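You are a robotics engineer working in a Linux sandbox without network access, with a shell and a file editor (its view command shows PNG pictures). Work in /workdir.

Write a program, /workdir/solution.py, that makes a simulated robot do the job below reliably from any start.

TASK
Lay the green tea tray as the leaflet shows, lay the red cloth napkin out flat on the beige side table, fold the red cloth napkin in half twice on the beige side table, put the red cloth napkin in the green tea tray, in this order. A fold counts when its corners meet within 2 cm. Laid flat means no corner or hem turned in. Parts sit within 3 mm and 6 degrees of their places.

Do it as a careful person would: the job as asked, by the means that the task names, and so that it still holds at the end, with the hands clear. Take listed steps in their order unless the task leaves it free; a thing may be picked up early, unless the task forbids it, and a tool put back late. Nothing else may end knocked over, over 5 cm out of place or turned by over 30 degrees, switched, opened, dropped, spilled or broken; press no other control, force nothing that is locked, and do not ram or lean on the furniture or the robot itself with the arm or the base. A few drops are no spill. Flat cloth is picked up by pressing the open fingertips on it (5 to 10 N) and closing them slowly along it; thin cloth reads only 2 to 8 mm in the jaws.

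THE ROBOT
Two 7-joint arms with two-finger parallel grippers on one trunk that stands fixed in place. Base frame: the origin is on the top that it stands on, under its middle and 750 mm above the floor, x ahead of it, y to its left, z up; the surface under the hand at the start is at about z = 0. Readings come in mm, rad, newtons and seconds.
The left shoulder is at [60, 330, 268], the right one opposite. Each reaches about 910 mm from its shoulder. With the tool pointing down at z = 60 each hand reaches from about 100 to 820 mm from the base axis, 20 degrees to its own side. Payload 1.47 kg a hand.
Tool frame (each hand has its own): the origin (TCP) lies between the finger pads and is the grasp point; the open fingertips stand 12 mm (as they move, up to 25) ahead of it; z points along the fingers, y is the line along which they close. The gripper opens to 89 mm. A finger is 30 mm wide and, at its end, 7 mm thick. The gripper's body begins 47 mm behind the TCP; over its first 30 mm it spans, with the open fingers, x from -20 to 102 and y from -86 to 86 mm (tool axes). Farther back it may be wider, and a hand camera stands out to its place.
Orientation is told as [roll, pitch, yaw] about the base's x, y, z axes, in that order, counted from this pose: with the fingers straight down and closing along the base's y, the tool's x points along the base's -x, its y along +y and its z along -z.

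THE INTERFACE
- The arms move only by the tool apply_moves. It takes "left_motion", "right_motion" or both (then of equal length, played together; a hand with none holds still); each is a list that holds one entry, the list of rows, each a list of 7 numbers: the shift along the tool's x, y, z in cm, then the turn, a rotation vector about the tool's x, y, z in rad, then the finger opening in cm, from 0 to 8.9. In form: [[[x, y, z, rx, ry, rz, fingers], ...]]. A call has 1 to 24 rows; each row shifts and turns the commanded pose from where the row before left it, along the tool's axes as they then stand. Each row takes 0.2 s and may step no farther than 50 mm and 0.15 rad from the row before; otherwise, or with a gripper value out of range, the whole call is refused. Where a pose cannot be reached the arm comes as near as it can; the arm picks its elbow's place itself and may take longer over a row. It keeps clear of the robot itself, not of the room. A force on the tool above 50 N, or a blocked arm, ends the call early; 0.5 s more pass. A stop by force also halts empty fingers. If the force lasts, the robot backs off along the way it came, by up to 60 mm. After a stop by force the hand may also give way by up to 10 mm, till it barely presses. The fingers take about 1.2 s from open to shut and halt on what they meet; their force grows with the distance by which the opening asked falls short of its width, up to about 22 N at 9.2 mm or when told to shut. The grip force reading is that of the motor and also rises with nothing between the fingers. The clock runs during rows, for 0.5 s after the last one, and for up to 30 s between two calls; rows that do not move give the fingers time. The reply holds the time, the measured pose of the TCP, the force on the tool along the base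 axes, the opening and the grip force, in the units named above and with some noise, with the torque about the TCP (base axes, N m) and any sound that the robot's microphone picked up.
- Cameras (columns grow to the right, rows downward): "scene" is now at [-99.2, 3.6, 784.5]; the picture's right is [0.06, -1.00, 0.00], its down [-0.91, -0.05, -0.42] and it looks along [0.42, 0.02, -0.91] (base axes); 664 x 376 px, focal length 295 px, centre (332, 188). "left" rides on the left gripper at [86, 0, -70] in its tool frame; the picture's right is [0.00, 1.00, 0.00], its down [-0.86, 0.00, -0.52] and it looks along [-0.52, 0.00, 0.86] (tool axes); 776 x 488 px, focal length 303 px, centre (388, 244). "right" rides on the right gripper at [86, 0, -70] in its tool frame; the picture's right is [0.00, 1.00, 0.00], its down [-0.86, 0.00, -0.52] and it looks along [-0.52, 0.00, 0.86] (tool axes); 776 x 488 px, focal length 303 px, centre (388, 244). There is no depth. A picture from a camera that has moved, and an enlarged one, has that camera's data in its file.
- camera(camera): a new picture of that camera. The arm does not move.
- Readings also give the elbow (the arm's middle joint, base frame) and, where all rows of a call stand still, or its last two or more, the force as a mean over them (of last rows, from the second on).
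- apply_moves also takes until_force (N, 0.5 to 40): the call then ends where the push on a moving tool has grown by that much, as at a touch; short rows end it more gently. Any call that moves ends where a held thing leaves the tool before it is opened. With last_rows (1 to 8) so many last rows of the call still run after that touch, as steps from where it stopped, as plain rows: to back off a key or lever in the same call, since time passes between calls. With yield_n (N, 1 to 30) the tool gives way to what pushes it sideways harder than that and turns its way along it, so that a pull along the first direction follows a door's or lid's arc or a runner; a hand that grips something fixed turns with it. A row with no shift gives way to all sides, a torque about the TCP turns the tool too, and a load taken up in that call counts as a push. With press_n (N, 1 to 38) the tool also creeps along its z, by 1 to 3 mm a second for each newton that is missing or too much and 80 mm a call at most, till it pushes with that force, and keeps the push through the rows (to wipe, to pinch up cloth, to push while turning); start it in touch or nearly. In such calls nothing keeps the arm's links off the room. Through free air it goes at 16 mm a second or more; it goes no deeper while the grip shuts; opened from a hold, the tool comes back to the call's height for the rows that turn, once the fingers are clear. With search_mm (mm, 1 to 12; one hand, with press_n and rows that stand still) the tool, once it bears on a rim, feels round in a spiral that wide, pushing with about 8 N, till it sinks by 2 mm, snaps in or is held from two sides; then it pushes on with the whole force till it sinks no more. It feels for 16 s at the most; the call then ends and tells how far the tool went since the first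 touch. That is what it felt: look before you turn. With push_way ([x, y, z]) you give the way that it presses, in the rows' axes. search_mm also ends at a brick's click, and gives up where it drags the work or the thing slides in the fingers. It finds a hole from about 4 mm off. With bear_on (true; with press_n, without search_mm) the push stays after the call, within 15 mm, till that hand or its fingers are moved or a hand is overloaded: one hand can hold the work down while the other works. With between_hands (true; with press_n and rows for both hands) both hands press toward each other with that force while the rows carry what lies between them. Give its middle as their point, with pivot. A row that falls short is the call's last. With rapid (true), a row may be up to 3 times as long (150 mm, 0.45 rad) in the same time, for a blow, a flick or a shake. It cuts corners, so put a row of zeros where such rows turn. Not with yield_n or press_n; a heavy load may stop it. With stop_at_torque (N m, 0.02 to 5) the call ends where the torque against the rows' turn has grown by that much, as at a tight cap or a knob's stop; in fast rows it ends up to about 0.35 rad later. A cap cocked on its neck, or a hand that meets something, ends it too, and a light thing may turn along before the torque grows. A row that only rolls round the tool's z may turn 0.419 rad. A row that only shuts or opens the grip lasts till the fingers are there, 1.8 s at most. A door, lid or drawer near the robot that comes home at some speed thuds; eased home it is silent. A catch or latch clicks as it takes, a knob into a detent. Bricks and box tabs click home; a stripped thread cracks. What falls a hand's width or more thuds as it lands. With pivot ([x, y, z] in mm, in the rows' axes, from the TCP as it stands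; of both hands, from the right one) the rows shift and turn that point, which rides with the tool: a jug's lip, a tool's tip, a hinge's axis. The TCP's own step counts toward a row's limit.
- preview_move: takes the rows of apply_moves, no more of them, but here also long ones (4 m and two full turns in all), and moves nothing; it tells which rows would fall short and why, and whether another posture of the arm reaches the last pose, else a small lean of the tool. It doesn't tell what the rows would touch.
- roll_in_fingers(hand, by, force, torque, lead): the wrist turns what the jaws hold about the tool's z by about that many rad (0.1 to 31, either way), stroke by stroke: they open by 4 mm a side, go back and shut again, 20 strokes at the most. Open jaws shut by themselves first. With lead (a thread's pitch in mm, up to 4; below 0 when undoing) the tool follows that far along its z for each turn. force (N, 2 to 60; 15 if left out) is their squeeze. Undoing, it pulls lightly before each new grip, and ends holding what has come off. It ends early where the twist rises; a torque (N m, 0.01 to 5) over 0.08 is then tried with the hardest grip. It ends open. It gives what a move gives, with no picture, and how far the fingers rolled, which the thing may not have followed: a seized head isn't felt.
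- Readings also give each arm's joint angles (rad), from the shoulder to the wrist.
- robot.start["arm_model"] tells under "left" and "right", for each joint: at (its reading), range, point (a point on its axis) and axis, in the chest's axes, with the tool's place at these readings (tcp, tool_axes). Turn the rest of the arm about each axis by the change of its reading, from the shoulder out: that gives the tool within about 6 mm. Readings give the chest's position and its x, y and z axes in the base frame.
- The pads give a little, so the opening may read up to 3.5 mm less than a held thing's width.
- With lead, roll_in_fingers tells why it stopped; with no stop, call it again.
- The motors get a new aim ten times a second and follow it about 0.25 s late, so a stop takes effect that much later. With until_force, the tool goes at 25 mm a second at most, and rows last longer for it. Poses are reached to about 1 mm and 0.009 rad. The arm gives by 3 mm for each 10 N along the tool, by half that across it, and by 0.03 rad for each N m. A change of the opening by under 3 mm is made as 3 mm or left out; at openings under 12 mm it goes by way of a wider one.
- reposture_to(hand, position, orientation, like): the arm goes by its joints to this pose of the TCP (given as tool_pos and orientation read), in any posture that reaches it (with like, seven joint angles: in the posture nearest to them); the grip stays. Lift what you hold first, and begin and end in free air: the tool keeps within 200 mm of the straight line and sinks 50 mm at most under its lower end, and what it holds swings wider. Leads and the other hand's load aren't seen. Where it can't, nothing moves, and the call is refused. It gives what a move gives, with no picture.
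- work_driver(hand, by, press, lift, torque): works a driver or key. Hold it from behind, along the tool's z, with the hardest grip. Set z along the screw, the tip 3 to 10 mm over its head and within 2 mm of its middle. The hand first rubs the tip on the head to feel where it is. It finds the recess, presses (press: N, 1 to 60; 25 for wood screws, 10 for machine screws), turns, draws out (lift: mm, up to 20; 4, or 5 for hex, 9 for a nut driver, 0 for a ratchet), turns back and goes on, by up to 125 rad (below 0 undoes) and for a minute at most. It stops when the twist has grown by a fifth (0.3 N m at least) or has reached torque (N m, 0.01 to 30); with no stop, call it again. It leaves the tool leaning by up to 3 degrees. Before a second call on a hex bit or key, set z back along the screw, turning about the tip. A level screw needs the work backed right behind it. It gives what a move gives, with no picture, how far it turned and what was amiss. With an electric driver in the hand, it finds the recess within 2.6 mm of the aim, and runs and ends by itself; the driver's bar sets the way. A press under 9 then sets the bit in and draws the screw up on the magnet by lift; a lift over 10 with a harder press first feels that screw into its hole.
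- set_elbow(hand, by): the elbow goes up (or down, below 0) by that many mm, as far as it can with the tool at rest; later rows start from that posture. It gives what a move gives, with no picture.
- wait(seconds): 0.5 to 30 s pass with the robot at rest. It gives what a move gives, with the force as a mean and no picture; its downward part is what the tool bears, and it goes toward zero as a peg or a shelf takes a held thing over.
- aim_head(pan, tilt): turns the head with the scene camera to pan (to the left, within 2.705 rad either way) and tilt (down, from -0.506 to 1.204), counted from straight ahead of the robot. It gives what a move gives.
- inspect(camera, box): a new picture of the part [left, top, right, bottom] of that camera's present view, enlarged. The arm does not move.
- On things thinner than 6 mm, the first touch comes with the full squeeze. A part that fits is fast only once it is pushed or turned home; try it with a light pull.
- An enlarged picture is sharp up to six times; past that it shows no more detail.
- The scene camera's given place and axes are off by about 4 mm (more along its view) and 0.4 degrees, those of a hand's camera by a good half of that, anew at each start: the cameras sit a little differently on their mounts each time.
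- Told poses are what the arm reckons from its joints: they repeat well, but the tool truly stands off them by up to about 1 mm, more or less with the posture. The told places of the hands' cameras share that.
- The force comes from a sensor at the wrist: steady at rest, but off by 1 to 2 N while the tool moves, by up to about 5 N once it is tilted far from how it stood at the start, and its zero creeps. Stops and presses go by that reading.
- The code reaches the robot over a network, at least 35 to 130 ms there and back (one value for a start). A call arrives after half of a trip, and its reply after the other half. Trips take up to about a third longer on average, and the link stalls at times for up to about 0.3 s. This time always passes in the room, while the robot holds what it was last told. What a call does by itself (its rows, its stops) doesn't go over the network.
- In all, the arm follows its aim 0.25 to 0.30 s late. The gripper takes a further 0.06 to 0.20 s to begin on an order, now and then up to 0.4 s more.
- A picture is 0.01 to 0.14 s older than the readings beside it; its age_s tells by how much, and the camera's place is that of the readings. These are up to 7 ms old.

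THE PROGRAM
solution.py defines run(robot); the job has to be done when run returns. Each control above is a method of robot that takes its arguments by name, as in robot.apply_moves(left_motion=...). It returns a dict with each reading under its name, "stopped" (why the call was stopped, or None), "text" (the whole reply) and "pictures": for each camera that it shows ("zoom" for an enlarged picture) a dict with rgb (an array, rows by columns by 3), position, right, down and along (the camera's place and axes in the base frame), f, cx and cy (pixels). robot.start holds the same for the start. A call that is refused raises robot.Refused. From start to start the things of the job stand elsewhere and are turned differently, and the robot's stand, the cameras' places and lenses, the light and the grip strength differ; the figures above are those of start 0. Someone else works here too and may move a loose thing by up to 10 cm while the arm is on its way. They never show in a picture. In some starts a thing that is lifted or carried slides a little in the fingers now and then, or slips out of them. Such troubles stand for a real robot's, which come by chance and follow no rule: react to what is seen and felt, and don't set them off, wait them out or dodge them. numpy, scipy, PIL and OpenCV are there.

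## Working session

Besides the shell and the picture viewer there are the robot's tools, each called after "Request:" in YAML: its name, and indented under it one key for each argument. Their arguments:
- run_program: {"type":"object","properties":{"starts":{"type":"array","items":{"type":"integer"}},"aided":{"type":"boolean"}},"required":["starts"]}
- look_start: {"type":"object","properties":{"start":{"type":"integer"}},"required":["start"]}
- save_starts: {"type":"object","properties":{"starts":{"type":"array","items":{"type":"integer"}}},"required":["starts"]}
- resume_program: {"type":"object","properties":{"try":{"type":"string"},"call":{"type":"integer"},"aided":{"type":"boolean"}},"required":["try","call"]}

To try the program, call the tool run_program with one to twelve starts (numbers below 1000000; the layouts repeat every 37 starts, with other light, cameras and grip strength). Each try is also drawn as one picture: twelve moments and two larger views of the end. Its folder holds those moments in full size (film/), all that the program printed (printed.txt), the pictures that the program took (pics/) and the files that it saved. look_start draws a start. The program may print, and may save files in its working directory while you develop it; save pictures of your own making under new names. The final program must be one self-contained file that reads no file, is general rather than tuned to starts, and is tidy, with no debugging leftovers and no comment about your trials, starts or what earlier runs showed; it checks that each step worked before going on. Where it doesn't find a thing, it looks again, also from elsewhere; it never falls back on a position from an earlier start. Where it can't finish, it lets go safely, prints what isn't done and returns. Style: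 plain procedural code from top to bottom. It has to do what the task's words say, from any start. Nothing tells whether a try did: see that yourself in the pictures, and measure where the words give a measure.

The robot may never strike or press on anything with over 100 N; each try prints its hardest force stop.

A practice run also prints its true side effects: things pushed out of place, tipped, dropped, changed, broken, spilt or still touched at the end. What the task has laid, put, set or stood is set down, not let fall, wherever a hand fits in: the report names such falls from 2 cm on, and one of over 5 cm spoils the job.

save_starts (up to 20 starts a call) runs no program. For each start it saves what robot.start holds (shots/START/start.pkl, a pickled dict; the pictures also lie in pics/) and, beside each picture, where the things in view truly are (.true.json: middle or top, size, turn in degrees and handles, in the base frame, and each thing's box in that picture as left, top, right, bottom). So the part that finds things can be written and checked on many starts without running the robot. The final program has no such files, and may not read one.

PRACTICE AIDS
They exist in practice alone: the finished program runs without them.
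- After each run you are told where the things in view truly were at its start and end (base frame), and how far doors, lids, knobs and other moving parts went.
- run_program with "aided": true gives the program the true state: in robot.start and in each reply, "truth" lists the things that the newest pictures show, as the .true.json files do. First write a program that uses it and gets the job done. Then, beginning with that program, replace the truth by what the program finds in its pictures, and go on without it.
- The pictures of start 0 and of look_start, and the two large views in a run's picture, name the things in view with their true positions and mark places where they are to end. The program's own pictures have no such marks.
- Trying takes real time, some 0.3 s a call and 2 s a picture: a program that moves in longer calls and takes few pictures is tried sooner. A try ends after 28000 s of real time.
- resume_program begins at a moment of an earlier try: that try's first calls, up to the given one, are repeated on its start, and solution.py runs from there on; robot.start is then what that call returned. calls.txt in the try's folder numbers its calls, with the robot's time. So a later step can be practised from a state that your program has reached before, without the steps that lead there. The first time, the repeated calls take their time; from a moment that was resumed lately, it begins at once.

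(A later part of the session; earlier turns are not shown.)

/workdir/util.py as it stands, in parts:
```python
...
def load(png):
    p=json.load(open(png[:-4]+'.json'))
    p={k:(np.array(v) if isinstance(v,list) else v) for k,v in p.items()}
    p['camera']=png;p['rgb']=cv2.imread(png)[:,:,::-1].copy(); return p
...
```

```bash
cd /workdir && cat src/see.py
```

```text
# ---------------------------------------------------------------- pictures

def tones(pic):
    """Brightness, redness and yellowness as logarithms, so that shade changes only the first."""
    if "tones" not in pic:
        r, g, b = np.moveaxis(np.log(cv2.GaussianBlur(pic["rgb"].astype(np.float32), (0, 0), 0.7) + 6.0), -1, 0)
        pic["tones"] = np.dstack([(r + g + b) / 3, r - g, g - b])
    return pic["tones"]


def sample(pic, points, image=None):
    """The picture's values at points in space, and whether each of them is in view."""
    image = tones(pic) if image is None else image
    uv = project(pic, points).astype(np.float32) - 0.5
    seen = (uv[..., 0] > 0) & (uv[..., 1] > 0) & (uv[..., 0] < image.shape[1] - 1) & (uv[..., 1] < image.shape[0] - 1)
    flat = uv if uv.ndim == 3 else uv.reshape(1, -1, 2)
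    values = cv2.remap(image, flat[..., 0], flat[..., 1], cv2.INTER_LINEAR, borderMode=cv2.BORDER_REPLICATE)
    return values.reshape(uv.shape[:-1] + image.shape[2:]), seen


def mesh(lo, hi, cell, z):
    x, y = np.meshgrid(np.arange(lo[0], hi[0], cell), np.arange(lo[1], hi[1], cell), indexing="ij")
    return np.dstack([x, y, np.full_like(x, z)])


def hoops(centre, radii, count=48, axes=np.eye(3)):
    """Points on circles round a centre, as an array of radii by angles by 3."""
    a = np.arange(count) * 2 * np.pi / count
    out = np.outer(np.cos(a), axes[:, 0]) + np.outer(np.sin(a), axes[:, 1])
    return np.asarray(centre, float) + np.asarray(radii, float)[:, None, None] * out


def roundness(pic, grid, cell, radius):
    """For each cell of a level grid, how well the picture's edges form a circle round it."""
    values, seen = sample(pic, grid)
    values = cv2.GaussianBlur(values * np.float32([1, 2.5, 1.5]), (0, 0), 0.7)
    slope = (cv2.Sobel(values, -1, 0, 1) + 1j * cv2.Sobel(values, -1, 1, 0)) / (8 * cell)
    field = (slope ** 2).sum(-1) / ((abs(slope) ** 2).sum(-1) + 0.02 ** 2) * seen
    n = int(radius / cell) + 3
    offset = (np.arange(-n, n + 1)[:, None] + 1j * np.arange(-n, n + 1)) * cell
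    weight = np.exp(-0.5 * ((abs(offset) - radius) / cell) ** 2)
    kernel = weight / weight.sum() * np.exp(2j * np.angle(offset))
    return sum(cv2.filter2D(part(field).astype(np.float32), -1, part(kernel), borderType=cv2.BORDER_CONSTANT) for part in (np.real, np.imag))


def peaks(score, floor, reach):
    top = (score == ndimage.maximum_filter(score, reach)) & (score > floor)
    return sorted(map(tuple, np.argwhere(top)), key=lambda i: -score[i])


def wood_tone(pic):
    """Redness and yellowness of the table in this camera; all other colours are judged against it."""
    values, seen = sample(pic, mesh((100, -250), (650, 480), 8.0, 0.0))
    known = now["wood"].get(pic["camera"])
    centre, spread = (np.array([0.08, 0.28]), np.array([0.17, 0.18])) if known is None else (known, np.array([0.05, 0.07]))
    for _ in range(4):
        near = seen & (abs(values[..., 1:] - centre) < spread).all(-1) & (values[..., 0] > 4.2) & (values[..., 0] < 5.45)
        if near.sum() < 400:
            break
        centre, spread = np.median(values[near][:, 1:], 0), np.array([0.06, 0.08])
        now["wood"][pic["camera"]] = centre
    return centre


def tints(pic):
    """Brightness, and redness and yellowness beyond those of the table."""
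    if "tints" not in pic:
        pic["tints"] = (tones(pic) - [0.0, *wood_tone(pic)]).astype(np.float32)
    return pic["tints"]


def rim_profiles(pic, centre, axes, rims):
    """Along short spokes across a thing's rims: the points, and how clear an edge lies at each (0 to 1)."""
    if "soft" not in pic:
        pic["soft"] = cv2.GaussianBlur(pic["rgb"].astype(np.float32), (0, 0), 0.7)
    points = np.hstack([hoops(centre + axes[:, 2] * height, radius + SPOKE, 72, axes) for radius, height in rims])
    values, seen = sample(pic, points, pic["soft"])
    slope = ndimage.gaussian_filter1d(np.linalg.norm(np.gradient(values, SPOKE, axis=0), axis=-1), 1.5, axis=0)
    crest = (slope == ndimage.maximum_filter1d(slope, 7, axis=0)) & seen.all(0)
    crest[[0, -1]] = False
    return points, crest * slope ** 2 / (slope ** 2 + 10.0 ** 2 + 0.1 * slope.max(0) ** 2)


def rim_edges(pic, centre, axes, rims, window):
    """Pixels of the edges close to a thing's rims, each with its rim's radius and height."""
    points, clear = rim_profiles(pic, centre, axes, rims)
    merit = clear * np.exp(-0.5 * (SPOKE / window) ** 2)[:, None]
    best, spoke = merit.argmax(0), np.arange(merit.shape[1])
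    return np.hstack([project(pic, points[best, spoke]), np.repeat(rims, 72, axis=0)])[merit[best, spoke] > 0.1]


def rim_misfit(pic, edges, centre, axes):
    d = rays(pic, edges[:, :2]) @ axes
    origin = (pic["position"] - centre) @ axes
    hit = origin[:2] + d[:, :2] * ((edges[:, 3] - origin[2]) / d[:, 2])[:, None]
    return np.linalg.norm(hit, axis=1) - edges[:, 2]


def fit_rims(pic, rims, centre, axes=np.eye(3)):
    """The foot of a round thing that is within 4 mm of centre, and the share of its rims that was seen."""
    _, clear = rim_profiles(pic, centre, axes, rims)
    clear = ndimage.gaussian_filter1d(clear, 3.0, axis=0)
    shifts = mesh((-4, -4), (4.1, 4.1), 0.25, 0.0).reshape(-1, 3)
    along = shifts @ np.tile(hoops(np.zeros(3), [1.0], 72)[0], (len(rims), 1)).T
    index = np.rint(np.interp(along, SPOKE, np.arange(len(SPOKE)))).astype(int)
    centre = centre + axes @ shifts[clear[index, np.arange(clear.shape[1])].sum(1).argmax()]
    edges = rim_edges(pic, centre, axes, rims, 0.6)
    if len(edges) < 15:
        return centre, 0.0
    fit = least_squares(lambda q: rim_misfit(pic, edges, centre + axes[:, :2] @ q, axes), np.zeros(2), loss="cauchy", f_scale=0.3)
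    return centre + axes[:, :2] @ fit.x, (abs(fit.fun) < 0.45).sum() / clear.shape[1]


def looks_like(pic, kind, foot):
    """Whether the colours on a round shape are those of this kind of part."""
    top = foot + [0, 0, PARTS[kind]["rims"][0][1]]
    (_, red, yellow), (_, rim_red, rim_yellow) = (np.median(sample(pic, hoops(top, radii), tints(pic))[0].reshape(-1, 3), 0) for radii in ([5, 9, 13], [25, 26]))
    if kind == "holder":
        return 0.11 < red < 0.35 and -0.03 < yellow < 0.3 and 0.1 < rim_red < 0.3
    if kind == "lid":
        return yellow > 0.38 and red < 0.3
    if kind == "pot":
        return red < 0.0 and yellow < 0.0 and rim_yellow > 0.03
    return red < -0.02 and yellow < -0.04 and -0.22 < rim_red < -0.02 and rim_yellow < -0.05


def find_parts(pic, kinds, lo, hi, z=0.0):
    """The upright parts whose feet are at height z within an area, best first."""
    found = []
    for kind in kinds:
        rims = PARTS[kind]["rims"]
        grid = mesh(np.asarray(lo) - 36, np.asarray(hi) + 36, 1.5, z + rims[0][1])
        score = np.mean([roundness(pic, grid, 1.5, r) for r, _ in rims], 0)
        found += [(score[c], kind, grid[c]) for c in peaks(score, 0.5, 21)[:12] if looks_like(pic, kind, at(grid[c], z))]
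    parts, sights = [], []
    for score, kind, top in sorted(found, key=lambda f: -f[0]):
        if all(np.linalg.norm(on_plane(pic, pixel, top[2]) - top) > 25 for pixel in sights):
            sights.append(project(pic, top))
            parts.append({"kind": kind, "foot": fit_rims(pic, PARTS[kind]["rims"], at(top, z))[0], "score": score})
    return parts


def disc(radius):
    n = int(radius)
    return (np.hypot(*np.mgrid[-n:n + 1, -n:n + 1]) <= radius + 0.3).astype(np.uint8)


def blobs(mask):
    """The connected patches of a mask, largest first."""
    labels, count = ndimage.label(mask)
    sizes = np.bincount(labels.ravel(), minlength=count + 1)[1:]
    return [labels == i + 1 for i in np.argsort(-sizes)[:6]]


def table_and_tray(pic):
    """From a wide view: the table's least and greatest x and y, and about where the tray is (None if unseen)."""
    grid = mesh((-200, -900), (1000, 950), 5.0, 0.0)
    values, seen = sample(pic, grid, tints(pic))
    red, yellow = values[..., 1], values[..., 2]
    wood = seen & (abs(red) < 0.06) & (yellow > -0.085) & (yellow < 0.2)
    top = blobs(cv2.morphologyEx(wood.astype(np.uint8), cv2.MORPH_OPEN, disc(3)))
    if not top:
        return None, None
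    lo, hi = np.percentile(grid[top[0]][:, :2], [0.2, 99.8], axis=0)
    green = seen & (red < -0.2) & (yellow > -0.55) & (yellow < 0.0) & (grid[..., 0] < hi[0] - 40) & (grid[..., 1] < hi[1] - 40)
    trays = [b for b in blobs(cv2.morphologyEx(green.astype(np.uint8), cv2.MORPH_OPEN, disc(10))) if 800 < b.sum() < 5000]
    return (lo, hi), (np.percentile(grid[trays[0]][:, :2], [1, 99], axis=0).mean(0) if trays else None)


def ring_feet(row):
    """The three rings' middles, right to left, for a row given as x, y and the way that the tray's far end points."""
    return [at(row[:2] + k * RING_PITCH * heading(row[2] + np.pi / 2), TRAY_FLOOR) for k in (-1, 0, 1)]


def find_rings(pic, near):
    """The row of three gold rings within 250 mm of a point, or None."""
    grid = mesh(near - 250, near + 250, 1.5, TRAY_FLOOR)
    score = roundness(pic, grid, 1.5, 35.3)
    spots = [fit_rims(pic, RING, grid[c])[0][:2] for c in peaks(score, 0.55, 21)[:8]]
    for middle in spots:
        for left in spots:
            if abs(np.linalg.norm(left - middle) - RING_PITCH) < 6 and left[1] > middle[1]:
                if any(np.linalg.norm(2 * middle - left - right) < 8 for right in spots):
                    return np.array([*middle, np.arctan2(*(left - middle)[::-1]) - np.pi / 2])
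    return None


def remounted(pic, mount):
    """The picture with its camera shifted and turned, in its own axes, by a small correction."""
    axes = np.column_stack([pic["right"], pic["down"], pic["along"]])
    right, down, along = (axes @ rot(mount[3:])).T
    return {**pic, "position": pic["position"] + axes @ mount[:3], "right": right, "down": down, "along": along}


def calibrate(views, rows):
    """The camera's correction and the row of rings that make several views of the rings agree, and the misfit."""
    def misfit(q, edges):
        feet = ring_feet(q[6:])
        errors = [rim_misfit(remounted(pic, q[:6]), e, feet[k], np.eye(3)) for pic, k, e in edges]
        return np.concatenate(errors + [q[:6] / [5, 5, 5, 0.008, 0.008, 0.008]])

    q = np.r_[np.zeros(6), np.mean(rows, 0)]
    for _ in range(3):
        edges = []
        for pic, row in zip(views, rows):
            seen = remounted(pic, q[:6])
            edges += [(pic, k, rim_edges(seen, fit_rims(seen, RING, foot)[0], np.eye(3), RING, 0.6)) for k, foot in enumerate(ring_feet(row))]
        q = least_squares(misfit, q, args=(edges,), loss="soft_l1", f_scale=0.3, x_scale=[1, 1, 1, 0.005, 0.005, 0.005, 1, 1, 0.01]).x
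        rows = [q[6:]] * len(views)
    return q[:6], q[6:], np.median(abs(misfit(q, edges)))
```

```bash
cd /workdir && cat src/tray.py; cat util.py; cat last.sh; cat sheet.py; ls runs
```

```text
# ---------------------------------------------------------------- the room

def tips_ahead(gap):
    """How far the fingertips stand ahead of the TCP at an opening."""
    return 25.7 - 55.0 * (1 - np.sqrt(1 - ((gap / 2 - 8) / 55.0) ** 2))


def reach(hand, p):
    return np.linalg.norm(np.asarray(p)[:2] - SHOULDER[hand])


def turnable(hand, p, yaw, margin=0.3):
    return margin < twist(hand, p, yaw) < 2 * np.pi - margin


def wrist_travel(hand, p, yaw):
    return abs(twist(hand, p, yaw) - twist(hand, position(hand), yaw_and_lean(hand)[0]))


def easy_yaw(hand, p, wish=None):
    """A yaw at p that the wrist can take: near a wish if there is one, and with little turning."""
    yaws = [y for y in np.arange(-np.pi, np.pi, 0.05) if turnable(hand, p, y, 0.4)]
    return min(yaws, key=lambda y: (0 if wish is None else abs(wrap(y - wish))) + 0.1 * wrist_travel(hand, p, y))


def obstacles(but=None):
    """Everything that a hand might meet, as rows of x, y, radius and height."""
    lo, hi = now["table"]
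    rows = [(*p["foot"][:2], 31.0, p["foot"][2] + PARTS[p["kind"]]["height"]) for p in now["parts"] + now["laid"] if p is not but]
    rows += [(*xy, 8.0, 60.0) for xy in now["cloth"]]
    rows += [(hi[0] + 15, y, 15.0, 2000.0) for y in np.arange(lo[1], hi[1], 15)]
    rows += [(x, hi[1] + 15, 15.0, 2000.0) for x in np.arange(-100, hi[0], 15)]
    if "row" in now:
        x, y = now["row"][:2]
        rows += [(x + 70 + 0.36 * z, y + d, 5.0, z + 25) for z in range(0, 260, 25) for d in range(-280, 290, 15)]
    return np.array(rows)


def room(p, yaw, gap, things):
    """The least level distance between a hand that points down and the things that reach up to it."""
    local = (things[:, :2] - p[:2]) @ tool(yaw)[:2, :2]
    boxes = ((-15, 15, gap / 2 + 9, -25), (-18, 18, gap / 2 + 28, 5), (-25, 104, 88, 42), (-42, 104, 88, 75))
    least = 100.0
    for back, front, half, rise in boxes:
        tall = things[:, 3] > p[2] + rise
        dx = np.maximum(back - local[tall, 0], local[tall, 0] - front)
        dy = abs(local[tall, 1]) - half
        distance = np.hypot(np.maximum(dx, 0), np.maximum(dy, 0)) + np.minimum(np.maximum(dx, dy), 0)
        least = np.min(distance - things[tall, 2], initial=least)
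    return least


def roomy_yaw(hand, p, gap, things):
    yaws = [y for y in np.arange(-np.pi, np.pi, 0.1) if turnable(hand, p, y)]
    return max(yaws, key=lambda y: min(room(p, y, gap, things), 25.0) - 2.5 * wrist_travel(hand, p, y))


def travel(hand, p, yaw, **stop):
    """Go to a pose; near the walls and the leaflet the hand first draws back and does its turning in the open."""
    here, things = position(hand), obstacles()
    things = things[things[:, 3] > min(here[2], p[2]) + 42]

    def clear(stops):
        states = plan(hand, stops)
        least = min(room(s[:3], s[3], OPEN, things) for s in (states[0], states[-1]))
        between = [a + (b - a) * t for a, b in zip(states[:-1], states[1:]) for t in np.linspace(0, 1, 12)]
        return all(room(s[:3], s[3], OPEN, things) > min(least - 3, 20) for s in between)

    direct = [dict(stop, p=p, yaw=yaw)]
    if clear(direct):
        return move({hand: direct})
    hi = now["table"][1]
    x_most = min(hi[0] - 190, now["row"][0] - 80 if "row" in now else hi[0])
    opens = [np.minimum(q, [x_most, hi[1] - 160, 2000]) for q in (here, np.asarray(p, float))]
    turn = plan(hand, direct)[1][3] - plan(hand, direct)[0][3]
    return move({hand: [{"p": opens[0]}, dict(stop, p=opens[1], turn=turn), {"p": p}]})


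def rise(hand, z):
    if position(hand)[2] < z - 3:
        go(hand, p=at(position(hand), z))


def park(hand):
    """Take a hand out of the other's way and out of the head camera's sight of the table's middle."""
    spot = np.array([260.0, min(now["table"][1][1] - 170, 480.0), 330.0]) if hand == "left" else np.array([270.0, -400.0, 330.0])
    if np.linalg.norm(position(hand) - spot) > 10:
        rise(hand, HOVER)
        travel(hand, spot, easy_yaw(hand, spot), lean=(0, 0))


def straighten(hand):
    """Bring an elbow that leans far to one side back over the arm."""
    joints = now["reply"][hand + "_joint angles"]
    if abs(joints[2]) > 1.3 and abs(joints[1]) > 0.5:
        spot = np.array([400.0, 0.7 * SHOULDER[hand][1], 350.0])
        yaw = azimuth(hand, spot) + 0.7 * np.sign(SHOULDER[hand][1])
        side = 1 if hand == "right" else -1
        like = [side * azimuth(hand, spot), -0.4, 0.0, 2.1, 0.0, 1.4, side * (twist(hand, spot, yaw) - np.pi)]
        call("reposture_to", hand=hand, position=spot.tolist(), orientation=[0.0, 0.0, float(yaw)], like=[float(v) for v in like])


def find_table_and_tray():
    """Look round with the head; returns about where the tray is."""
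    extents, tray = [], None
    for pan, tilt in ((0.0, 1.1), (0.35, 1.0), (-0.35, 1.0), (-0.6, 1.15)):
        call("aim_head", pan=pan, tilt=tilt)
        table, spot = table_and_tray(picture("scene"))
        extents += list(table or [])
        tray = spot if tray is None else tray
        if extents and tray is not None and np.ptp(extents, axis=0)[1] > 750:
            break
    if extents:
        now["table"] = np.min(extents, 0), np.max(extents, 0)
    return tray if extents else None


def find_row(tray):
    """Find the rings with the right hand's camera, and correct that camera by views from both ends of the row."""
    views, rows = [], []
    for yaw, shift, z in ((-1.2, (-20, 0), 170), (1.2, (-20, 0), 170), (-0.9, (-100, 40), 260), (0.9, (-100, -40), 260)):
        near = rows[0][:2] if rows else tray + [100, 0]
        travel("right", at(near + shift, z), yaw)
        pic = picture("right")
        row = find_rings(pic, near)
        if row is not None:
            views.append(pic)
            rows.append(row)
            now["row"] = row
        if len(views) >= 2:
            mount, row, misfit = calibrate(views, rows)
            note("calibrated", mount, row, misfit)
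            if misfit < 0.35:
                now["mount"]["right"], now["row"] = mount, row
                return True
    return bool(rows)


# ---------------------------------------------------------------- the tea things

def wanted(kind):
    return [k for k, _ in SETTING].count(kind) - [p["kind"] for p in now["laid"]].count(kind)


def notice(pic):
    """Bring the list of parts that stand on the table up to date; returns those seen in this picture."""
    lo, hi = now["table"]
    near = pic["position"][:2]
    span = 1.6 * pic["position"][2]
    lo, hi = np.maximum([60, lo[1]], near - span), np.minimum(hi, near + span)
    seen = [p for p in find_parts(pic, PARTS, lo, hi) if all(np.linalg.norm(p["foot"][:2] - q["foot"][:2]) > 45 for q in now["laid"])]
    seen = [p for p in seen if p["score"] > 0.6 and (p["foot"][0] < now["row"][0] + 50 or p["foot"][1] > now["row"][1] + 140)]
    unseen = [p for p in now["parts"] if all(np.linalg.norm(p["foot"] - q["foot"]) > 40 for q in seen)]
    unseen.sort(key=lambda p: -np.linalg.norm(project(pic, p["foot"]) - [pic["cx"], pic["cy"] - 60]))
    now["parts"] = [p for kind in PARTS for p in [q for q in seen + unseen if q["kind"] == kind][:wanted(kind)]]
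    grid = mesh(lo, hi, 12.0, 20.0)
    values, visible = sample(pic, grid, tints(pic))
    red = grid[visible & (values[..., 1] > 0.5)][:, :2]
    hidden = [xy for xy in now["cloth"] if not sample(pic, at(xy, 20.0)[None])[1][0]]
    now["cloth"] = hidden + list(red)
    return seen


def survey(kind=None):
    """Look over the table until the parts that are still wanted, or one of the given kind, are known."""
    hi = now["table"][1]
    for hand, spot, wish in (("left", (hi[0] - 330, hi[1] - 210, 370), 0.0), ("left", (hi[0] - 330, hi[1] - 420, 370), 0.0),
                             ("left", (hi[0] - 400, hi[1] - 300, 370), -1.6), ("left", (hi[0] - 400, hi[1] - 300, 370), 1.6),
                             ("right", (now["row"][0] - 150, now["row"][1] + 150, 350), 0.6)):
        park("right" if hand == "left" else "left")
        rise(hand, HOVER)
        travel(hand, np.array(spot), easy_yaw(hand, spot, wish), grip=OPEN)
        notice(picture(hand))
        kinds = [p["kind"] for p in now["parts"]]
        if kind in kinds or all(kinds.count(k) == wanted(k) for k in PARTS):
            return True
    return False


def holds(hand, kind):
    return abs(width(hand) - PARTS[kind]["width"]) < 5


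def take(hand, part, yaw, gap):
    """From above a part: go down round it, grip it and lift it a little. Returns where its foot is in the tool's axes."""
    shape, foot = PARTS[part["kind"]], part["foot"]
    z = foot[2] + shape["tips"] + tips_ahead(shape["width"])
    move({hand: [{"p": at(foot, position(hand)[2]), "yaw": yaw, "grip": gap}, {"p": at(foot, foot[2] + shape["height"] + 32)}]})
    blocked = go(hand, p=at(foot, z), step=5, options={"until_force": 6.0})["stopped"]
    if not blocked:
        offset = attitude(hand).T @ (foot - position(hand))
        go(hand, grip=shape["width"] + 3.0)
        go(hand, grip=max(shape["width"] - 12.0, 0.0))
        if holds(hand, part["kind"]):
            go(hand, p=at(foot, z + 22), step=12)
        if holds(hand, part["kind"]):
            return offset * [1, 0, 1]
    note("take failed", blocked, width(hand))
    let_go(hand, gap)
    return None


def let_go(hand, gap):
    go(hand, grip=gap)
    p = position(hand)
    move({hand: [{"p": p + [0, 0, 20], "step": 10}, {"p": at(p, max(HOVER, p[2] + 60))}]})


def pick(hand, kind):
    """Pick up the nearest part of a kind from the table, looking again from right above it. Returns its offset."""
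    gap = min(PARTS[kind]["width"] + 22.0, OPEN)
    for _ in range(4):
        part = min((p for p in now["parts"] if p["kind"] == kind), key=lambda p: reach("right", p["foot"]), default=None)
        if part is None or reach(hand, part["foot"]) > REACH + 15:
            return None
        grasp = part["foot"] + [0, 0, PARTS[kind]["tips"] + tips_ahead(gap)]
        yaw = roomy_yaw(hand, grasp, gap, obstacles(but=part))
        rise(hand, HOVER)
        travel(hand, at(grasp, HOVER), yaw, grip=OPEN)
        seen = [p for p in notice(picture(hand)) if p["kind"] == kind and np.linalg.norm(p["foot"] - part["foot"]) < 15]
        if seen:
            check(kind, seen[0]["foot"], room(at(seen[0]["foot"], grasp[2]), yaw, gap, obstacles(but=seen[0])))
            offset = take(hand, seen[0], yaw, gap)
            if offset is not None:
                now["parts"] = [p for p in now["parts"] if p is not seen[0]]
                return offset
        else:
            now["parts"] = [p for p in now["parts"] if p is not part]
    return None


def carry(hand, kind, offset, xy, yaw, height):
    """Carry a part to a point, no higher than the things along the way ask for. Returns whether it is still held."""
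    here, things = position(hand), obstacles()
    things = things[things[:, 3] < 100]
    line = here[:2] + np.linspace(0, 1, 30)[:, None] * (xy - here[:2])
    near = np.linalg.norm(things[:, None, :2] - line, axis=-1).min(1) - things[:, 2]
    under = max(np.max(things[near < 75, 3], initial=0.0), np.max(things[near < 140, 3], initial=0.0) - offset[2] - 42)
    z = max(under + 20, height) + offset[2]
    go(hand, p=at(here, z), step=25)
    travel(hand, at(xy, z), yaw)
    return holds(hand, kind)


def set_down(hand, kind, offset, foot):
    """Lower a held part until it stands at foot. Returns how far above that it met something (None: it is gone)."""
    p = foot - attitude(hand) @ offset
    go(hand, p=p + [0, 0, 5], step=4, options={"until_force": 4.0})
    if not now["reply"]["stopped"]:
        go(hand, p=p - [0, 0, 6], step=1.0, options={"until_force": 3.0})
    return position(hand)[2] - p[2] if holds(hand, kind) else None


def pass_over(kind, offset):
    """Stand a part from the left hand on a free spot that the right hand reaches."""
    things, row = obstacles(), now["row"]
    spots = [np.array([x, y]) for x in range(300, 480, 20) for y in np.arange(row[1] + 230, 260, 20)]
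    spots = [s for s in spots if max(reach(h, s) for h in HANDS) < REACH - 40]
    spot = max(spots, key=lambda s: min((np.linalg.norm(things[:, :2] - s, axis=1) - things[:, 2]).min(), 140) - 0.05 * np.linalg.norm(s - [400, 50]))
    yaw = roomy_yaw("left", at(spot, offset[2]), OPEN, things)
    if carry("left", kind, offset, spot, yaw, 25.0):
        go("left", p=at(spot, offset[2] + 15), step=20)
        check_held("left", kind, offset)
        set_down("left", kind, offset, at(spot, 0.0))
        now["parts"].append({"kind": kind, "foot": at(spot, 0.0), "score": 1.0})
    let_go("left", min(PARTS[kind]["width"] + 22.0, OPEN))


def fetch(kind):
    """Get a part of this kind into the right hand; returns its foot in the tool's axes, or None."""
    for _ in range(6):
        places = [p["foot"] for p in now["parts"] if p["kind"] == kind]
        if not places:
            if not survey(kind):
                return None
        elif min(reach("right", p) for p in places) < REACH:
            park("left")
            offset = pick("right", kind)
            if offset is not None:
                return offset
        else:
            if position("right")[1] > now["row"][1] + 120:
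                park("right")
            offset = pick("left", kind)
            if offset is not None:
                pass_over(kind, offset)
    return None


def look_at_row(pic):
    """Update the row from whatever rings show, by their parts that are not hidden."""
    row = now["row"]
    fits = [fit_rims(pic, RING, foot) for foot in ring_feet(row)]
    shares = np.array([share if share > 0.25 else 0.0 for _, share in fits])
    if shares.sum() < 0.35:
        row = find_rings(pic, row[:2])
        now["row"] = now["row"] if row is None else row
        return row is not None
    shifts = np.array([fit[0] - foot for fit, foot in zip(fits, ring_feet(row))])[:, :2]
    note("row", shifts.ravel(), shares)
    now["row"] = row + [*np.average(shifts, 0, shares ** 2), 0.0]
    return True


def seat(pic, kind, ring):
    """Where a part's foot belongs: on its ring, or in the part under it as that now stands."""
    foot = ring_feet(now["row"])[ring]
    below = PARTS[kind].get("on")
    if below:
        seen = find_parts(pic, [below], foot[:2] - 20, foot[:2] + 20, TRAY_FLOOR)
        if not seen:
            return None
        foot = seen[0]["foot"] + [0, 0, PARTS[kind]["seat"]]
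    return foot


def in_hand(pic, hand, kind, offset):
    """The held part's foot in the tool's axes, as the hand's camera shows it."""
    foot = position(hand) + attitude(hand) @ offset
    foot, share = fit_rims(pic, PARTS[kind]["rims"], foot)
    seen = attitude(hand).T @ (foot - position(hand))
    note("in hand", kind, offset, seen, share)
    return seen if share > 0.3 else offset


def place(kind, ring, offset):
    """Set the part in the right hand on its place. Returns whether it was let go there."""
    yaw = now["row"][2] + (np.pi / 2 if ring == 0 else -np.pi / 2)
    front = ring_feet(now["row"])[ring][:2] - 100 * heading(now["row"][2])
    if not carry("right", kind, offset, front, yaw, 45.0):
        return False
    pic = keep(f"front_{kind}{ring}", picture("right"), offset=offset)
    look_at_row(pic)
    foot = seat(pic, kind, ring)
    if foot is None:
        return False
    offset = in_hand(pic, "right", kind, offset)
    top = foot - attitude("right") @ offset + [0, 0, PARTS[kind]["sink"] + 5]
    z = max(position("right")[2], top[2] + 12)
    move({"right": [{"p": at(front, z)}, {"p": at(top, z), "step": 30}, {"p": top, "step": 15}]})
    offset = in_hand(keep(f"over_{kind}{ring}", picture("right"), offset=offset), "right", kind, offset)
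    go("right", p=at(foot - attitude("right") @ offset, top[2]))
    high = set_down("right", kind, offset, foot)
    note("set down", kind, high, force("right"))
    let_go("right", PARTS[kind]["width"] + 9.0)
    now["laid"].append({"kind": kind, "foot": foot, "ring": ring})
    pic = keep(f"after_{kind}{ring}", picture("right"))
    seen = find_parts(pic, [kind], foot[:2] - 20, foot[:2] + 20, foot[2])
    note("after", [(p["foot"] - ring_feet(now["row"])[ring], p["score"]) for p in seen])
    check(kind, foot, 0)
    return True


def lay_tray():
    tray = find_table_and_tray()
    if tray is None or not find_row(tray):
        return "the tray's rings were not found"
    survey()
    for kind, ring in SETTING:
        offset = fetch(kind)
        if offset is None or not place(kind, ring, offset):
            return f"the {kind} is not in its place"
    return None

import json,cv2,numpy as np,pickle,glob
exec(open('/workdir/src/base.py').read())
exec(open('/workdir/src/see.py').read())
np.set_printoptions(precision=2,suppress=True,linewidth=170)
def load(png):
    p=json.load(open(png[:-4]+'.json'))
    p={k:(np.array(v) if isinstance(v,list) else v) for k,v in p.items()}
    p['camera']=png;p['rgb']=cv2.imread(png)[:,:,::-1].copy(); return p
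def rect(pic,c,z,half,res):
    g=np.arange(-half,half+1e-6,res)
    X,Y=np.meshgrid(c[0]-g,c[1]-g,indexing='ij')
    uv=project(pic,np.stack([X,Y,np.full_like(X,z)],-1)).astype('f')
    return cv2.remap(pic['rgb'],uv[...,0]-.5,uv[...,1]-.5,cv2.INTER_LINEAR)
def save(name,im): cv2.imwrite('/workdir/v/'+name+'.png',np.ascontiguousarray(im[:,:,::-1]) if im.ndim==3 else im)
def grid(ims,cols):
    ims=list(ims)
    h=max(i.shape[0] for i in ims);w=max(i.shape[1] for i in ims)
    ims=[np.pad(i if i.ndim==3 else np.dstack([i]*3),((0,h-i.shape[0]),(0,w-i.shape[1]),(0,0))) for i in ims]
    while len(ims)%cols: ims.append(ims[0]*0)
    return np.vstack([np.hstack(ims[i:i+cols]) for i in range(0,len(ims),cols)])
def circ(c,r,z,n=90):
    a=np.linspace(0,2*np.pi,n); return np.stack([c[0]+r*np.cos(a),c[1]+r*np.sin(a),np.full(n,z)],-1)
def draw(im,pic,P,col=(255,0,255),k=1):
    uv=(project(pic,P)*k-.5)*16
    cv2.polylines(im,[uv.astype(np.int32)],False,col,1,cv2.LINE_AA,4)
#!/bin/bash
# last.sh cols width [from] : contact sheet of the newest run's pictures
d=${D:-$(ls -dt runs/* | head -1)}
f=$(ls $d/pics/*.png | awk -F/ -v a=${3:-1} -v b=${4:-99999} '{n=$NF+0; if(n>=a && n<=b) print}' | grep -E "${G:-.}")
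python3 sheet.py v/a.png $1 $2 $f
import sys,glob,cv2,numpy as np
# sheet.py out cols width files...
out,cols,w=sys.argv[1],int(sys.argv[2]),int(sys.argv[3])
fs=[f for a in sys.argv[4:] for f in sorted(glob.glob(a))]
ims=[]
for f in fs:
    im=cv2.imread(f); im=cv2.resize(im,(w,int(round(w*im.shape[0]/im.shape[1]))),interpolation=cv2.INTER_AREA)
    cv2.putText(im,f.split('/')[-1][:-4],(3,14),0,.45,(255,0,255),1); ims.append(im)
h=max(i.shape[0] for i in ims)
ims=[np.vstack([i,np.zeros((h-i.shape[0],w,3),np.uint8)]) for i in ims]
while len(ims)%cols: ims.append(ims[0]*0)
cv2.imwrite(out,np.vstack([np.hstack(ims[i:i+cols]) for i in range(0,len(ims),cols)]))
print(len(fs))
002_start1
004_start0
004_start4
005_start4
006_start1
007_start1
008_start1
009_start0
009_start13
009_start18
009_start2
009_start25
009_start5
010_start1
010_start10
010_start13
```

View /workdir/start0/pics/000_scene.png

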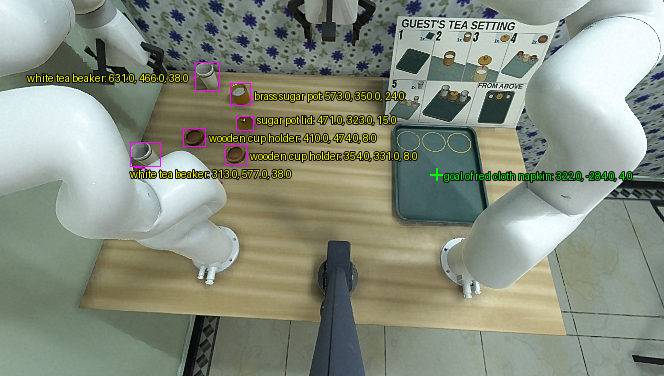

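```bash
cd /workdir; ls runs/010_start1 runs/010_start1/film; grep -v TEXT runs/010_start1/log.txt | head -80
```

```text
runs/010_start1:
after_beaker0.pkl
after_beaker2.pkl
after_holder0.pkl
after_holder2.pkl
after_lid1.pkl
after_pot1.pkl
calls.txt
film
film.png
front_beaker0.pkl
front_beaker2.pkl
front_holder0.pkl
front_holder2.pkl
front_lid1.pkl
front_pot1.pkl
held_beaker_198.pkl
held_beaker_249.pkl
held_holder_102.pkl
held_holder_152.pkl
held_lid_57.pkl
log.txt
over_beaker0.pkl
over_beaker2.pkl
over_holder0.pkl
over_holder2.pkl
over_lid1.pkl
over_pot1.pkl
pics
printed.txt
solution.py

runs/010_start1/film:
00_0s.png
01_16s.png
02_39s.png
03_55s.png
04_74s.png
05_93s.png
06_121s.png
07_144s.png
08_170s.png
09_201s.png
10_249s.png
11_285s.png
11 calibrated [ 1.25 -0.11  1.76 -0.    0.    0.  ] [ 479.31 -434.39    0.  ] 0.13
16 STOP apply_moves stopped in row 4 (left hand): the arm was blocked (forearm on something outside); the commanded pose is now the measured one
20   true pot [440.89 151.45   0.  ] err [-1.11 -1.55] [0.0, 48.0] tilt 0 46.93
33 row [-1.14  0.83 -0.88  0.42 -0.85  0.21] [0.62 0.95 0.69]
33 in hand pot [-0.82  0.   42.1 ] [ 2.71  0.21 42.08] 0.55
35 in hand pot [ 2.71  0.21 42.08] [ 1.46  1.39 42.1 ] 0.58
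39 set down pot 0.4 [ 0.  -0.2 -0.1]
41 after []
41   true pot [ 478.38 -433.94    4.  ] err [1.38 3.06] [4.0, 52.0] tilt 0 0
45   true lid [618.16 173.89   0.  ] err [1.16 2.89] [0.0, 30.0] tilt 0 23.13
57   true lid [401.47  55.79  15.6 ] err [ 2.47 -0.21] [15.0, 45.0] tilt 0 held
65 STOP apply_moves stopped in row 7 (left hand): the arm was blocked (forearm on something outside); the commanded pose is now the measured one
69   true lid [397.29  56.36   0.  ] err [-0.71  0.36] [0.0, 30.0] tilt 0 100.0
80 row [ 0.58  0.17  0.58 -0.27  0.53 -0.26] [0.78 0.68 0.75]
80 in hand lid [-0.01  0.   41.5 ] [ 0.93  0.07 41.49] 0.53
82 in hand lid [ 0.93  0.07 41.49] [ 0.59  1.44 41.49] 0.54
87 set down lid -1.3 [-0.2  0.1 -0.1]
89 after [(array([-3.11, -1.67, 42.  ]), np.float32(0.8562078))]
89   true lid [ 476.15 -436.53   46.  ] err [1.15 1.47] [45.0, 75.0] tilt 0 0
91   true holder [496.53 272.86   0.  ] err [0.53 2.86] [0.0, 15.0] tilt 0 22.12
102   true holder [400.78  56.66  15.5 ] err [ 1.78 -0.34] [15.0, 30.0] tilt 0 held
114   true holder [398.19  55.84   0.  ] err [ 0.19 -0.16] [0.0, 15.0] tilt 0 29.0
129 row [-1.04 -1.8  -1.01 -2.   -0.67 -2.63] [0.97 0.49 0.26]
129 in hand holder [ 0.29 -0.   24.2 ] [ 4.33 -1.51 24.22] 0.33
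132 in hand holder [ 4.33 -1.51 24.22] [ 3.97  0.37 24.22] 0.52
135 set down holder 1.39 [ 0.  -0.1  0.1]
138 after [(array([0.79, 2.2 , 0.  ]), np.float32(0.8541546))]
138   true holder [ 477.95 -513.92    4.  ] err [-1.05 -3.92] [4.0, 19.0] tilt 0 0
141   true holder [437.68 415.36   0.  ] err [-2.32  1.36] [0.0, 15.0] tilt 0 19.7
152   true holder [399.94  54.5   14.9 ] err [0.94 1.5 ] [13.0, 29.0] tilt 0 held
164   true holder [398.5   51.63   0.  ] err [ 0.5  -1.37] [0.0, 15.0] tilt 0 100.0
175 row [1.06 4.45 0.62 3.63 0.74 3.31] [0.   0.51 0.97]
175 in hand holder [-0.16 -0.   23.7 ] [ 1.34  0.4  23.69] 0.48
177 in hand holder [ 1.34  0.4  23.69] [ 1.36  0.61 23.69] 0.47
181 set down holder 0.41 [0.2 0.1 0.6]
184 after [(array([ 1.23, -1.7 ,  0.  ]), np.float32(0.8713564))]
184   true holder [ 478.62 -354.55    4.  ] err [-0.38  1.45] [4.0, 19.0] tilt 0 0
187   true beaker [582.89 270.59   0.  ] err [-2.11  2.59] [0.0, 76.0] tilt 0 50.47
198   true beaker [399.59  57.96  15.3 ] err [0.59 1.96] [15.0, 92.0] tilt 0 held
209   true beaker [399.34  55.59   0.  ] err [-0.66  0.59] [0.0, 76.0] tilt 0 100.0
224 row [ 0.36 -3.02  0.37 -2.9   0.99  1.26] [0.66 0.71 0.  ]
224 in hand beaker [ 1.42 -0.   71.9 ] [ 2.88  0.59 71.9 ] 0.67
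227 in hand beaker [ 2.88  0.59 71.9 ] [ 3.15  0.17 71.9 ] 0.67
232 set down beaker 0.3 [-0.1  0.1 -0.1]
234 after [(array([-1.09,  4.07,  5.  ]), np.float32(0.8607365))]
234   true beaker [ 477.97 -511.42    9.  ] err [-0.03 -3.42] [9.0, 85.0] tilt 0 0
237   true beaker [633.36 364.37   0.  ] err [0.36 2.37] [0.0, 76.0] tilt 0 18.25
249   true beaker [401.12  55.02  15.5 ] err [2.12 0.02] [16.0, 93.0] tilt 0 held
258 STOP apply_moves stopped in row 6 (left hand): the arm was blocked; the commanded pose is now the measured one
261   true beaker [398.54  53.31   0.  ] err [ 0.54 -0.69] [0.0, 76.0] tilt 0 100.0
272 row [-2.53 -2.47  0.7   2.3   0.61  2.36] [0.   0.48 0.7 ]
272 in hand beaker [ 0.21  0.   71.2 ] [-0.04  0.92 71.2 ] 0.51
274 in hand beaker [-0.04  0.92 71.2 ] [ 0.8   0.68 71.2 ] 0.56
279 set down beaker 0.3 [-0.3  0.3  0.2]
281 after [(array([-2.28, -2.79,  5.  ]), np.float32(0.8131634))]
281   true beaker [ 477.29 -356.54    9.  ] err [0.29 1.46] [9.0, 85.0] tilt 0 0
285 STOP apply_moves stopped in row 3 (left hand): the arm was blocked; the commanded pose is now the measured one
```

```bash
cd /workdir && python3 - <<'E'
import pickle,glob,numpy as np
np.set_printoptions(precision=2,suppress=True,linewidth=170)
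for s in (1,10,13):
    fs=sorted(glob.glob(f'runs/010_start{s}/*.pkl'),key=lambda f:pickle.load(open(f,'rb'))['reply']['clock'])
    for f in fs:
        if 'over_' in f or 'after' in f: continue
        r=pickle.load(open(f,'rb'))['reply']
        print(s,f.split('/')[-1][:-4],r['clock'],'L',r['left_tool_pos'],r['left_joint angles'],r['left_elbow'])
for s in range(37):
    st=pickle.load(open(f'shots/{s}/start.pkl','rb'))
    import json
    t=json.load(open(glob.glob(f'shots/{s}/pics/*scene.true.json')[0])) if glob.glob(f'shots/{s}/pics/*scene.true.json') else None
    if s<37: print(s,st['left_tool_pos'],st['left_joint angles'][:4],st['left_elbow'])
E
cat runs/010_start1/calls.txt | head -30
```

```text
1 front_pot1 32.7 L [340.1, 287.2, 351.1] [0.218, -0.661, -0.042, 2.265, -0.03, 1.534, -2.679] [-75.0, 362.0, 531.1]
1 held_lid_57 56.6 L [401.2, 55.7, 57.0] [0.421, 0.197, 0.253, 2.363, -0.096, 0.588, -2.531] [152.1, 274.0, 544.9]
1 front_lid1 80.2 L [316.0, 205.9, 253.3] [0.302, -0.686, 0.12, 2.555, 0.079, 1.26, -2.555] [-80.0, 367.1, 528.0]
1 held_holder_102 102.3 L [400.4, 56.8, 40.5] [0.408, 0.234, 0.26, 2.381, -0.122, 0.525, -2.416] [162.0, 271.0, 541.0]
1 front_holder0 129.1 L [260.8, 309.4, 331.6] [0.147, -0.958, -0.023, 2.464, -0.021, 1.642, -2.45] [-147.0, 361.9, 478.9]
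1 held_holder_152 152.4 L [400.3, 54.6, 38.5] [0.36, 0.255, 0.312, 2.36, -0.148, 0.55, -1.695] [169.0, 272.1, 539.2]
1 front_holder2 175.0 L [261.8, 309.5, 330.6] [0.101, -0.962, 0.002, 2.471, 0.0, 1.634, -1.785] [-149.0, 351.0, 479.1]
1 held_beaker_198 198.1 L [399.7, 57.6, 85.2] [0.387, 0.126, 0.29, 2.351, -0.061, 0.677, -1.761] [133.9, 283.1, 551.8]
1 front_beaker0 224.3 L [260.3, 310.4, 329.6] [0.143, -0.972, -0.024, 2.478, -0.021, 1.632, -1.759] [-150.0, 362.1, 476.0]
1 held_beaker_249 249.1 L [400.6, 55.3, 88.0] [0.564, 0.117, 0.115, 2.349, -0.021, 0.674, -2.686] [128.8, 279.0, 553.0]
1 front_beaker2 272.2 L [330.1, 182.0, 235.4] [0.398, -0.581, 0.093, 2.545, 0.051, 1.168, -2.632] [-50.1, 371.0, 542.0]
10 held_pot_36 36.5 L [360.3, -23.2, 57.4] [0.728, 0.26, 0.14, 2.264, -0.065, 0.62, -2.665] [149.1, 241.0, 537.9]
10 front_pot1 61.0 L [311.4, 139.3, 232.1] [0.496, -0.552, 0.134, 2.531, 0.077, 1.15, -2.623] [-38.9, 376.0, 545.1]
10 held_lid_98 98.0 L [465.7, 87.8, 135.8] [0.391, 0.099, 0.108, 2.222, 0.147, 0.778, -2.876] [132.9, 294.0, 554.0]
13 held_pot_31 31.4 L [399.8, 46.5, 57.1] [-0.239, 0.342, 0.923, 2.328, -0.459, 0.649, 2.925] [193.9, 320.0, 532.9]
13 front_pot1 58.9 L [258.7, 479.5, 331.7] [-0.791, -0.799, 0.094, 2.393, 0.063, 1.543, 2.522] [-58.9, 202.9, 509.9]
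13 held_lid_81 81.1 L [399.4, 46.2, 56.2] [-0.068, 0.286, 0.756, 2.334, -0.344, 0.627, 2.847] [182.0, 302.0, 538.0]
13 front_lid1 102.2 L [262.0, 480.7, 330.3] [-0.716, -0.78, 0.049, 2.389, 0.031, 1.534, 2.566] [-66.2, 217.1, 513.0]
13 held_holder_127 126.8 L [399.7, 46.6, 38.9] [0.553, 0.255, 0.138, 2.344, -0.068, 0.553, -0.136] [162.2, 259.0, 539.0]
13 front_holder0 163.0 L [261.6, 480.8, 330.0] [-0.12, -0.845, -0.321, 2.384, -0.239, 1.574, 0.106] [-127.0, 324.0, 499.9]
13 held_holder_189 189.4 L [399.0, 45.0, 38.2] [2.663, -0.661, -1.96, 2.278, -0.901, 0.812, -2.152] [256.0, 377.1, 486.9]
13 front_holder2 213.7 L [261.5, 479.1, 330.6] [0.761, -1.26, -0.634, 2.316, -0.649, 1.934, -1.806] [-110.9, 536.0, 398.0]
13 held_beaker_239 239.1 L [399.4, 47.9, 87.3] [2.457, -1.065, -1.581, 2.234, -1.164, 1.26, -1.904] [292.1, 452.0, 409.9]
13 front_beaker0 265.2 L [262.1, 478.9, 331.6] [1.004, -1.421, -0.62, 2.286, -0.738, 2.107, -1.569] [-65.9, 585.0, 353.9]
13 held_beaker_292 292.0 L [399.8, 66.4, 87.1] [2.423, -1.435, -1.44, 2.253, -1.384, 1.59, -1.841] [312.1, 482.1, 314.0]
13 front_beaker2 317.8 L [259.5, 479.0, 330.8] [1.232, -1.574, -0.56, 2.258, -0.791, 2.288, -1.431] [-10.9, 615.8, 311.2]
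0 [415.1, 488.8, 263.4] [-0.749, -0.309, 0.297, 2.239] [40.1, 291.0, 561.9]
1 [393.0, 244.2, 299.1] [0.361, -0.463, -0.089, 2.276] [-17.1, 363.8, 554.0]
2 [399.3, 232.9, 286.3] [0.422, -0.429, -0.119, 2.285] [-5.1, 366.0, 555.9]
3 [392.8, 244.7, 322.2] [0.36, -0.464, -0.087, 2.211] [-16.8, 364.0, 553.0]
4 [432.1, 473.5, 273.8] [-0.473, -0.265, 0.094, 2.183] [39.0, 313.8, 564.1]
5 [343.5, 514.6, 267.0] [-0.733, -0.476, 0.131, 2.377] [-1.0, 265.9, 552.2]
6 [406.1, 447.9, 282.7] [-0.74, -0.408, 0.349, 2.257] [20.0, 269.1, 556.9]
7 [393.8, 242.8, 312.7] [0.623, -0.483, -0.291, 2.234] [-5.0, 396.0, 550.9]
8 [426.4, 478.0, 247.1] [-0.742, -0.276, 0.326, 2.255] [48.0, 296.1, 564.0]
9 [392.2, 362.4, 294.8] [-0.831, -0.611, 0.565, 2.304] [-8.0, 214.0, 533.3]
10 [467.4, 340.9, 327.1] [1.314, 1.143, -2.159, 1.918] [167.0, 94.9, 416.1]
11 [403.1, 498.3, 315.5] [-0.77, -0.342, 0.264, 2.122] [33.2, 285.0, 560.9]
12 [404.0, 370.8, 264.8] [-0.853, -0.557, 0.607, 2.349] [5.1, 221.1, 539.9]
13 [153.0, 608.6, 240.2] [-1.176, -0.63, -0.063, 2.562] [6.9, 210.9, 536.0]
14 [395.0, 241.8, 288.4] [0.363, -0.452, -0.087, 2.299] [-14.0, 363.0, 554.0]
15 [490.7, 441.2, 336.7] [-1.15, -0.18, 0.817, 1.857] [87.9, 299.2, 563.2]
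16 [432.0, 165.3, 271.1] [0.688, -0.243, -0.244, 2.164] [51.9, 353.1, 565.1]
17 [416.2, 488.5, 339.8] [-1.044, -0.356, 0.515, 2.026] [53.0, 265.9, 559.0]
18 [473.2, 248.4, 246.8] [0.846, -0.213, -0.607, 2.171] [68.9, 365.2, 563.9]
19 [430.3, 474.8, 250.6] [-0.853, -0.283, 0.436, 2.239] [52.9, 287.9, 563.0]
20 [357.0, 536.0, 254.5] [-0.934, -0.401, 0.286, 2.342] [31.1, 265.9, 557.1]
21 [395.5, 504.3, 346.8] [-1.155, -0.408, 0.538, 2.035] [53.9, 250.9, 555.0]
22 [446.7, 367.5, 339.2] [-1.124, -0.485, 0.798, 2.019] [49.0, 219.9, 543.9]
23 [366.9, 465.4, 333.9] [-0.796, -0.513, 0.288, 2.194] [1.0, 248.1, 547.7]
24 [387.3, 253.3, 333.5] [0.323, -0.487, -0.072, 2.196] [-24.9, 362.0, 552.1]
25 [367.4, 525.1, 316.0] [-0.833, -0.403, 0.218, 2.173] [23.0, 271.9, 558.0]
26 [475.6, 333.8, 340.6] [1.319, 1.089, -2.143, 1.855] [164.1, 102.0, 428.9]
27 [355.1, 509.7, 348.4] [-0.894, -0.469, 0.264, 2.126] [15.8, 252.8, 552.2]
28 [480.5, 423.5, 243.9] [-1.485, -0.372, 1.138, 2.133] [100.1, 241.3, 549.1]
29 [426.8, 178.7, 242.2] [0.67, -0.262, -0.257, 2.264] [47.0, 357.2, 564.0]
30 [423.4, 187.6, 258.6] [0.668, -0.297, -0.265, 2.246] [39.0, 363.9, 563.0]
31 [152.7, 608.5, 347.9] [-1.107, -0.628, -0.099, 2.25] [-3.1, 216.0, 536.0]
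32 [418.1, 198.7, 297.3] [0.62, -0.34, -0.23, 2.175] [27.0, 368.9, 561.0]
33 [396.3, 239.2, 321.6] [0.382, -0.447, -0.094, 2.199] [-12.2, 364.0, 555.0]
34 [378.1, 516.4, 316.6] [-0.922, -0.398, 0.321, 2.154] [32.8, 266.2, 557.9]
35 [418.6, 269.2, 264.7] [0.4, -0.391, -0.201, 2.311] [5.0, 364.0, 559.0]
36 [511.8, 337.0, 248.4] [1.316, 1.11, -1.927, 1.972] [171.0, 96.0, 415.0]
1 1.2 s aim_head
2 1.3 s camera
3 3.9 s apply_moves
4 3.9 s camera
5 9.4 s apply_moves
6 10.8 s apply_moves
7 10.9 s camera
8 12.9 s apply_moves
9 13.9 s apply_moves
10 14.0 s camera
11 16.5 s apply_moves
12 19.9 s apply_moves
13 20.0 s camera
14 21.6 s apply_moves
15 23.8 s apply_moves
16 25.2 s apply_moves
17 26.7 s apply_moves
18 27.7 s apply_moves
19 28.6 s apply_moves
20 32.7 s apply_moves
21 32.8 s camera
22 35.0 s apply_moves
23 35.1 s camera
24 36.0 s apply_moves
25 36.8 s apply_moves
26 38.8 s apply_moves
27 40.0 s apply_moves
28 41.4 s apply_moves
29 41.5 s camera
30 44.7 s apply_moves
```

```bash
cd /workdir && python3 sheet.py v/a.png 3 600 'runs/010_start1/film/0[1-6]*.png'
```

```text
6
```

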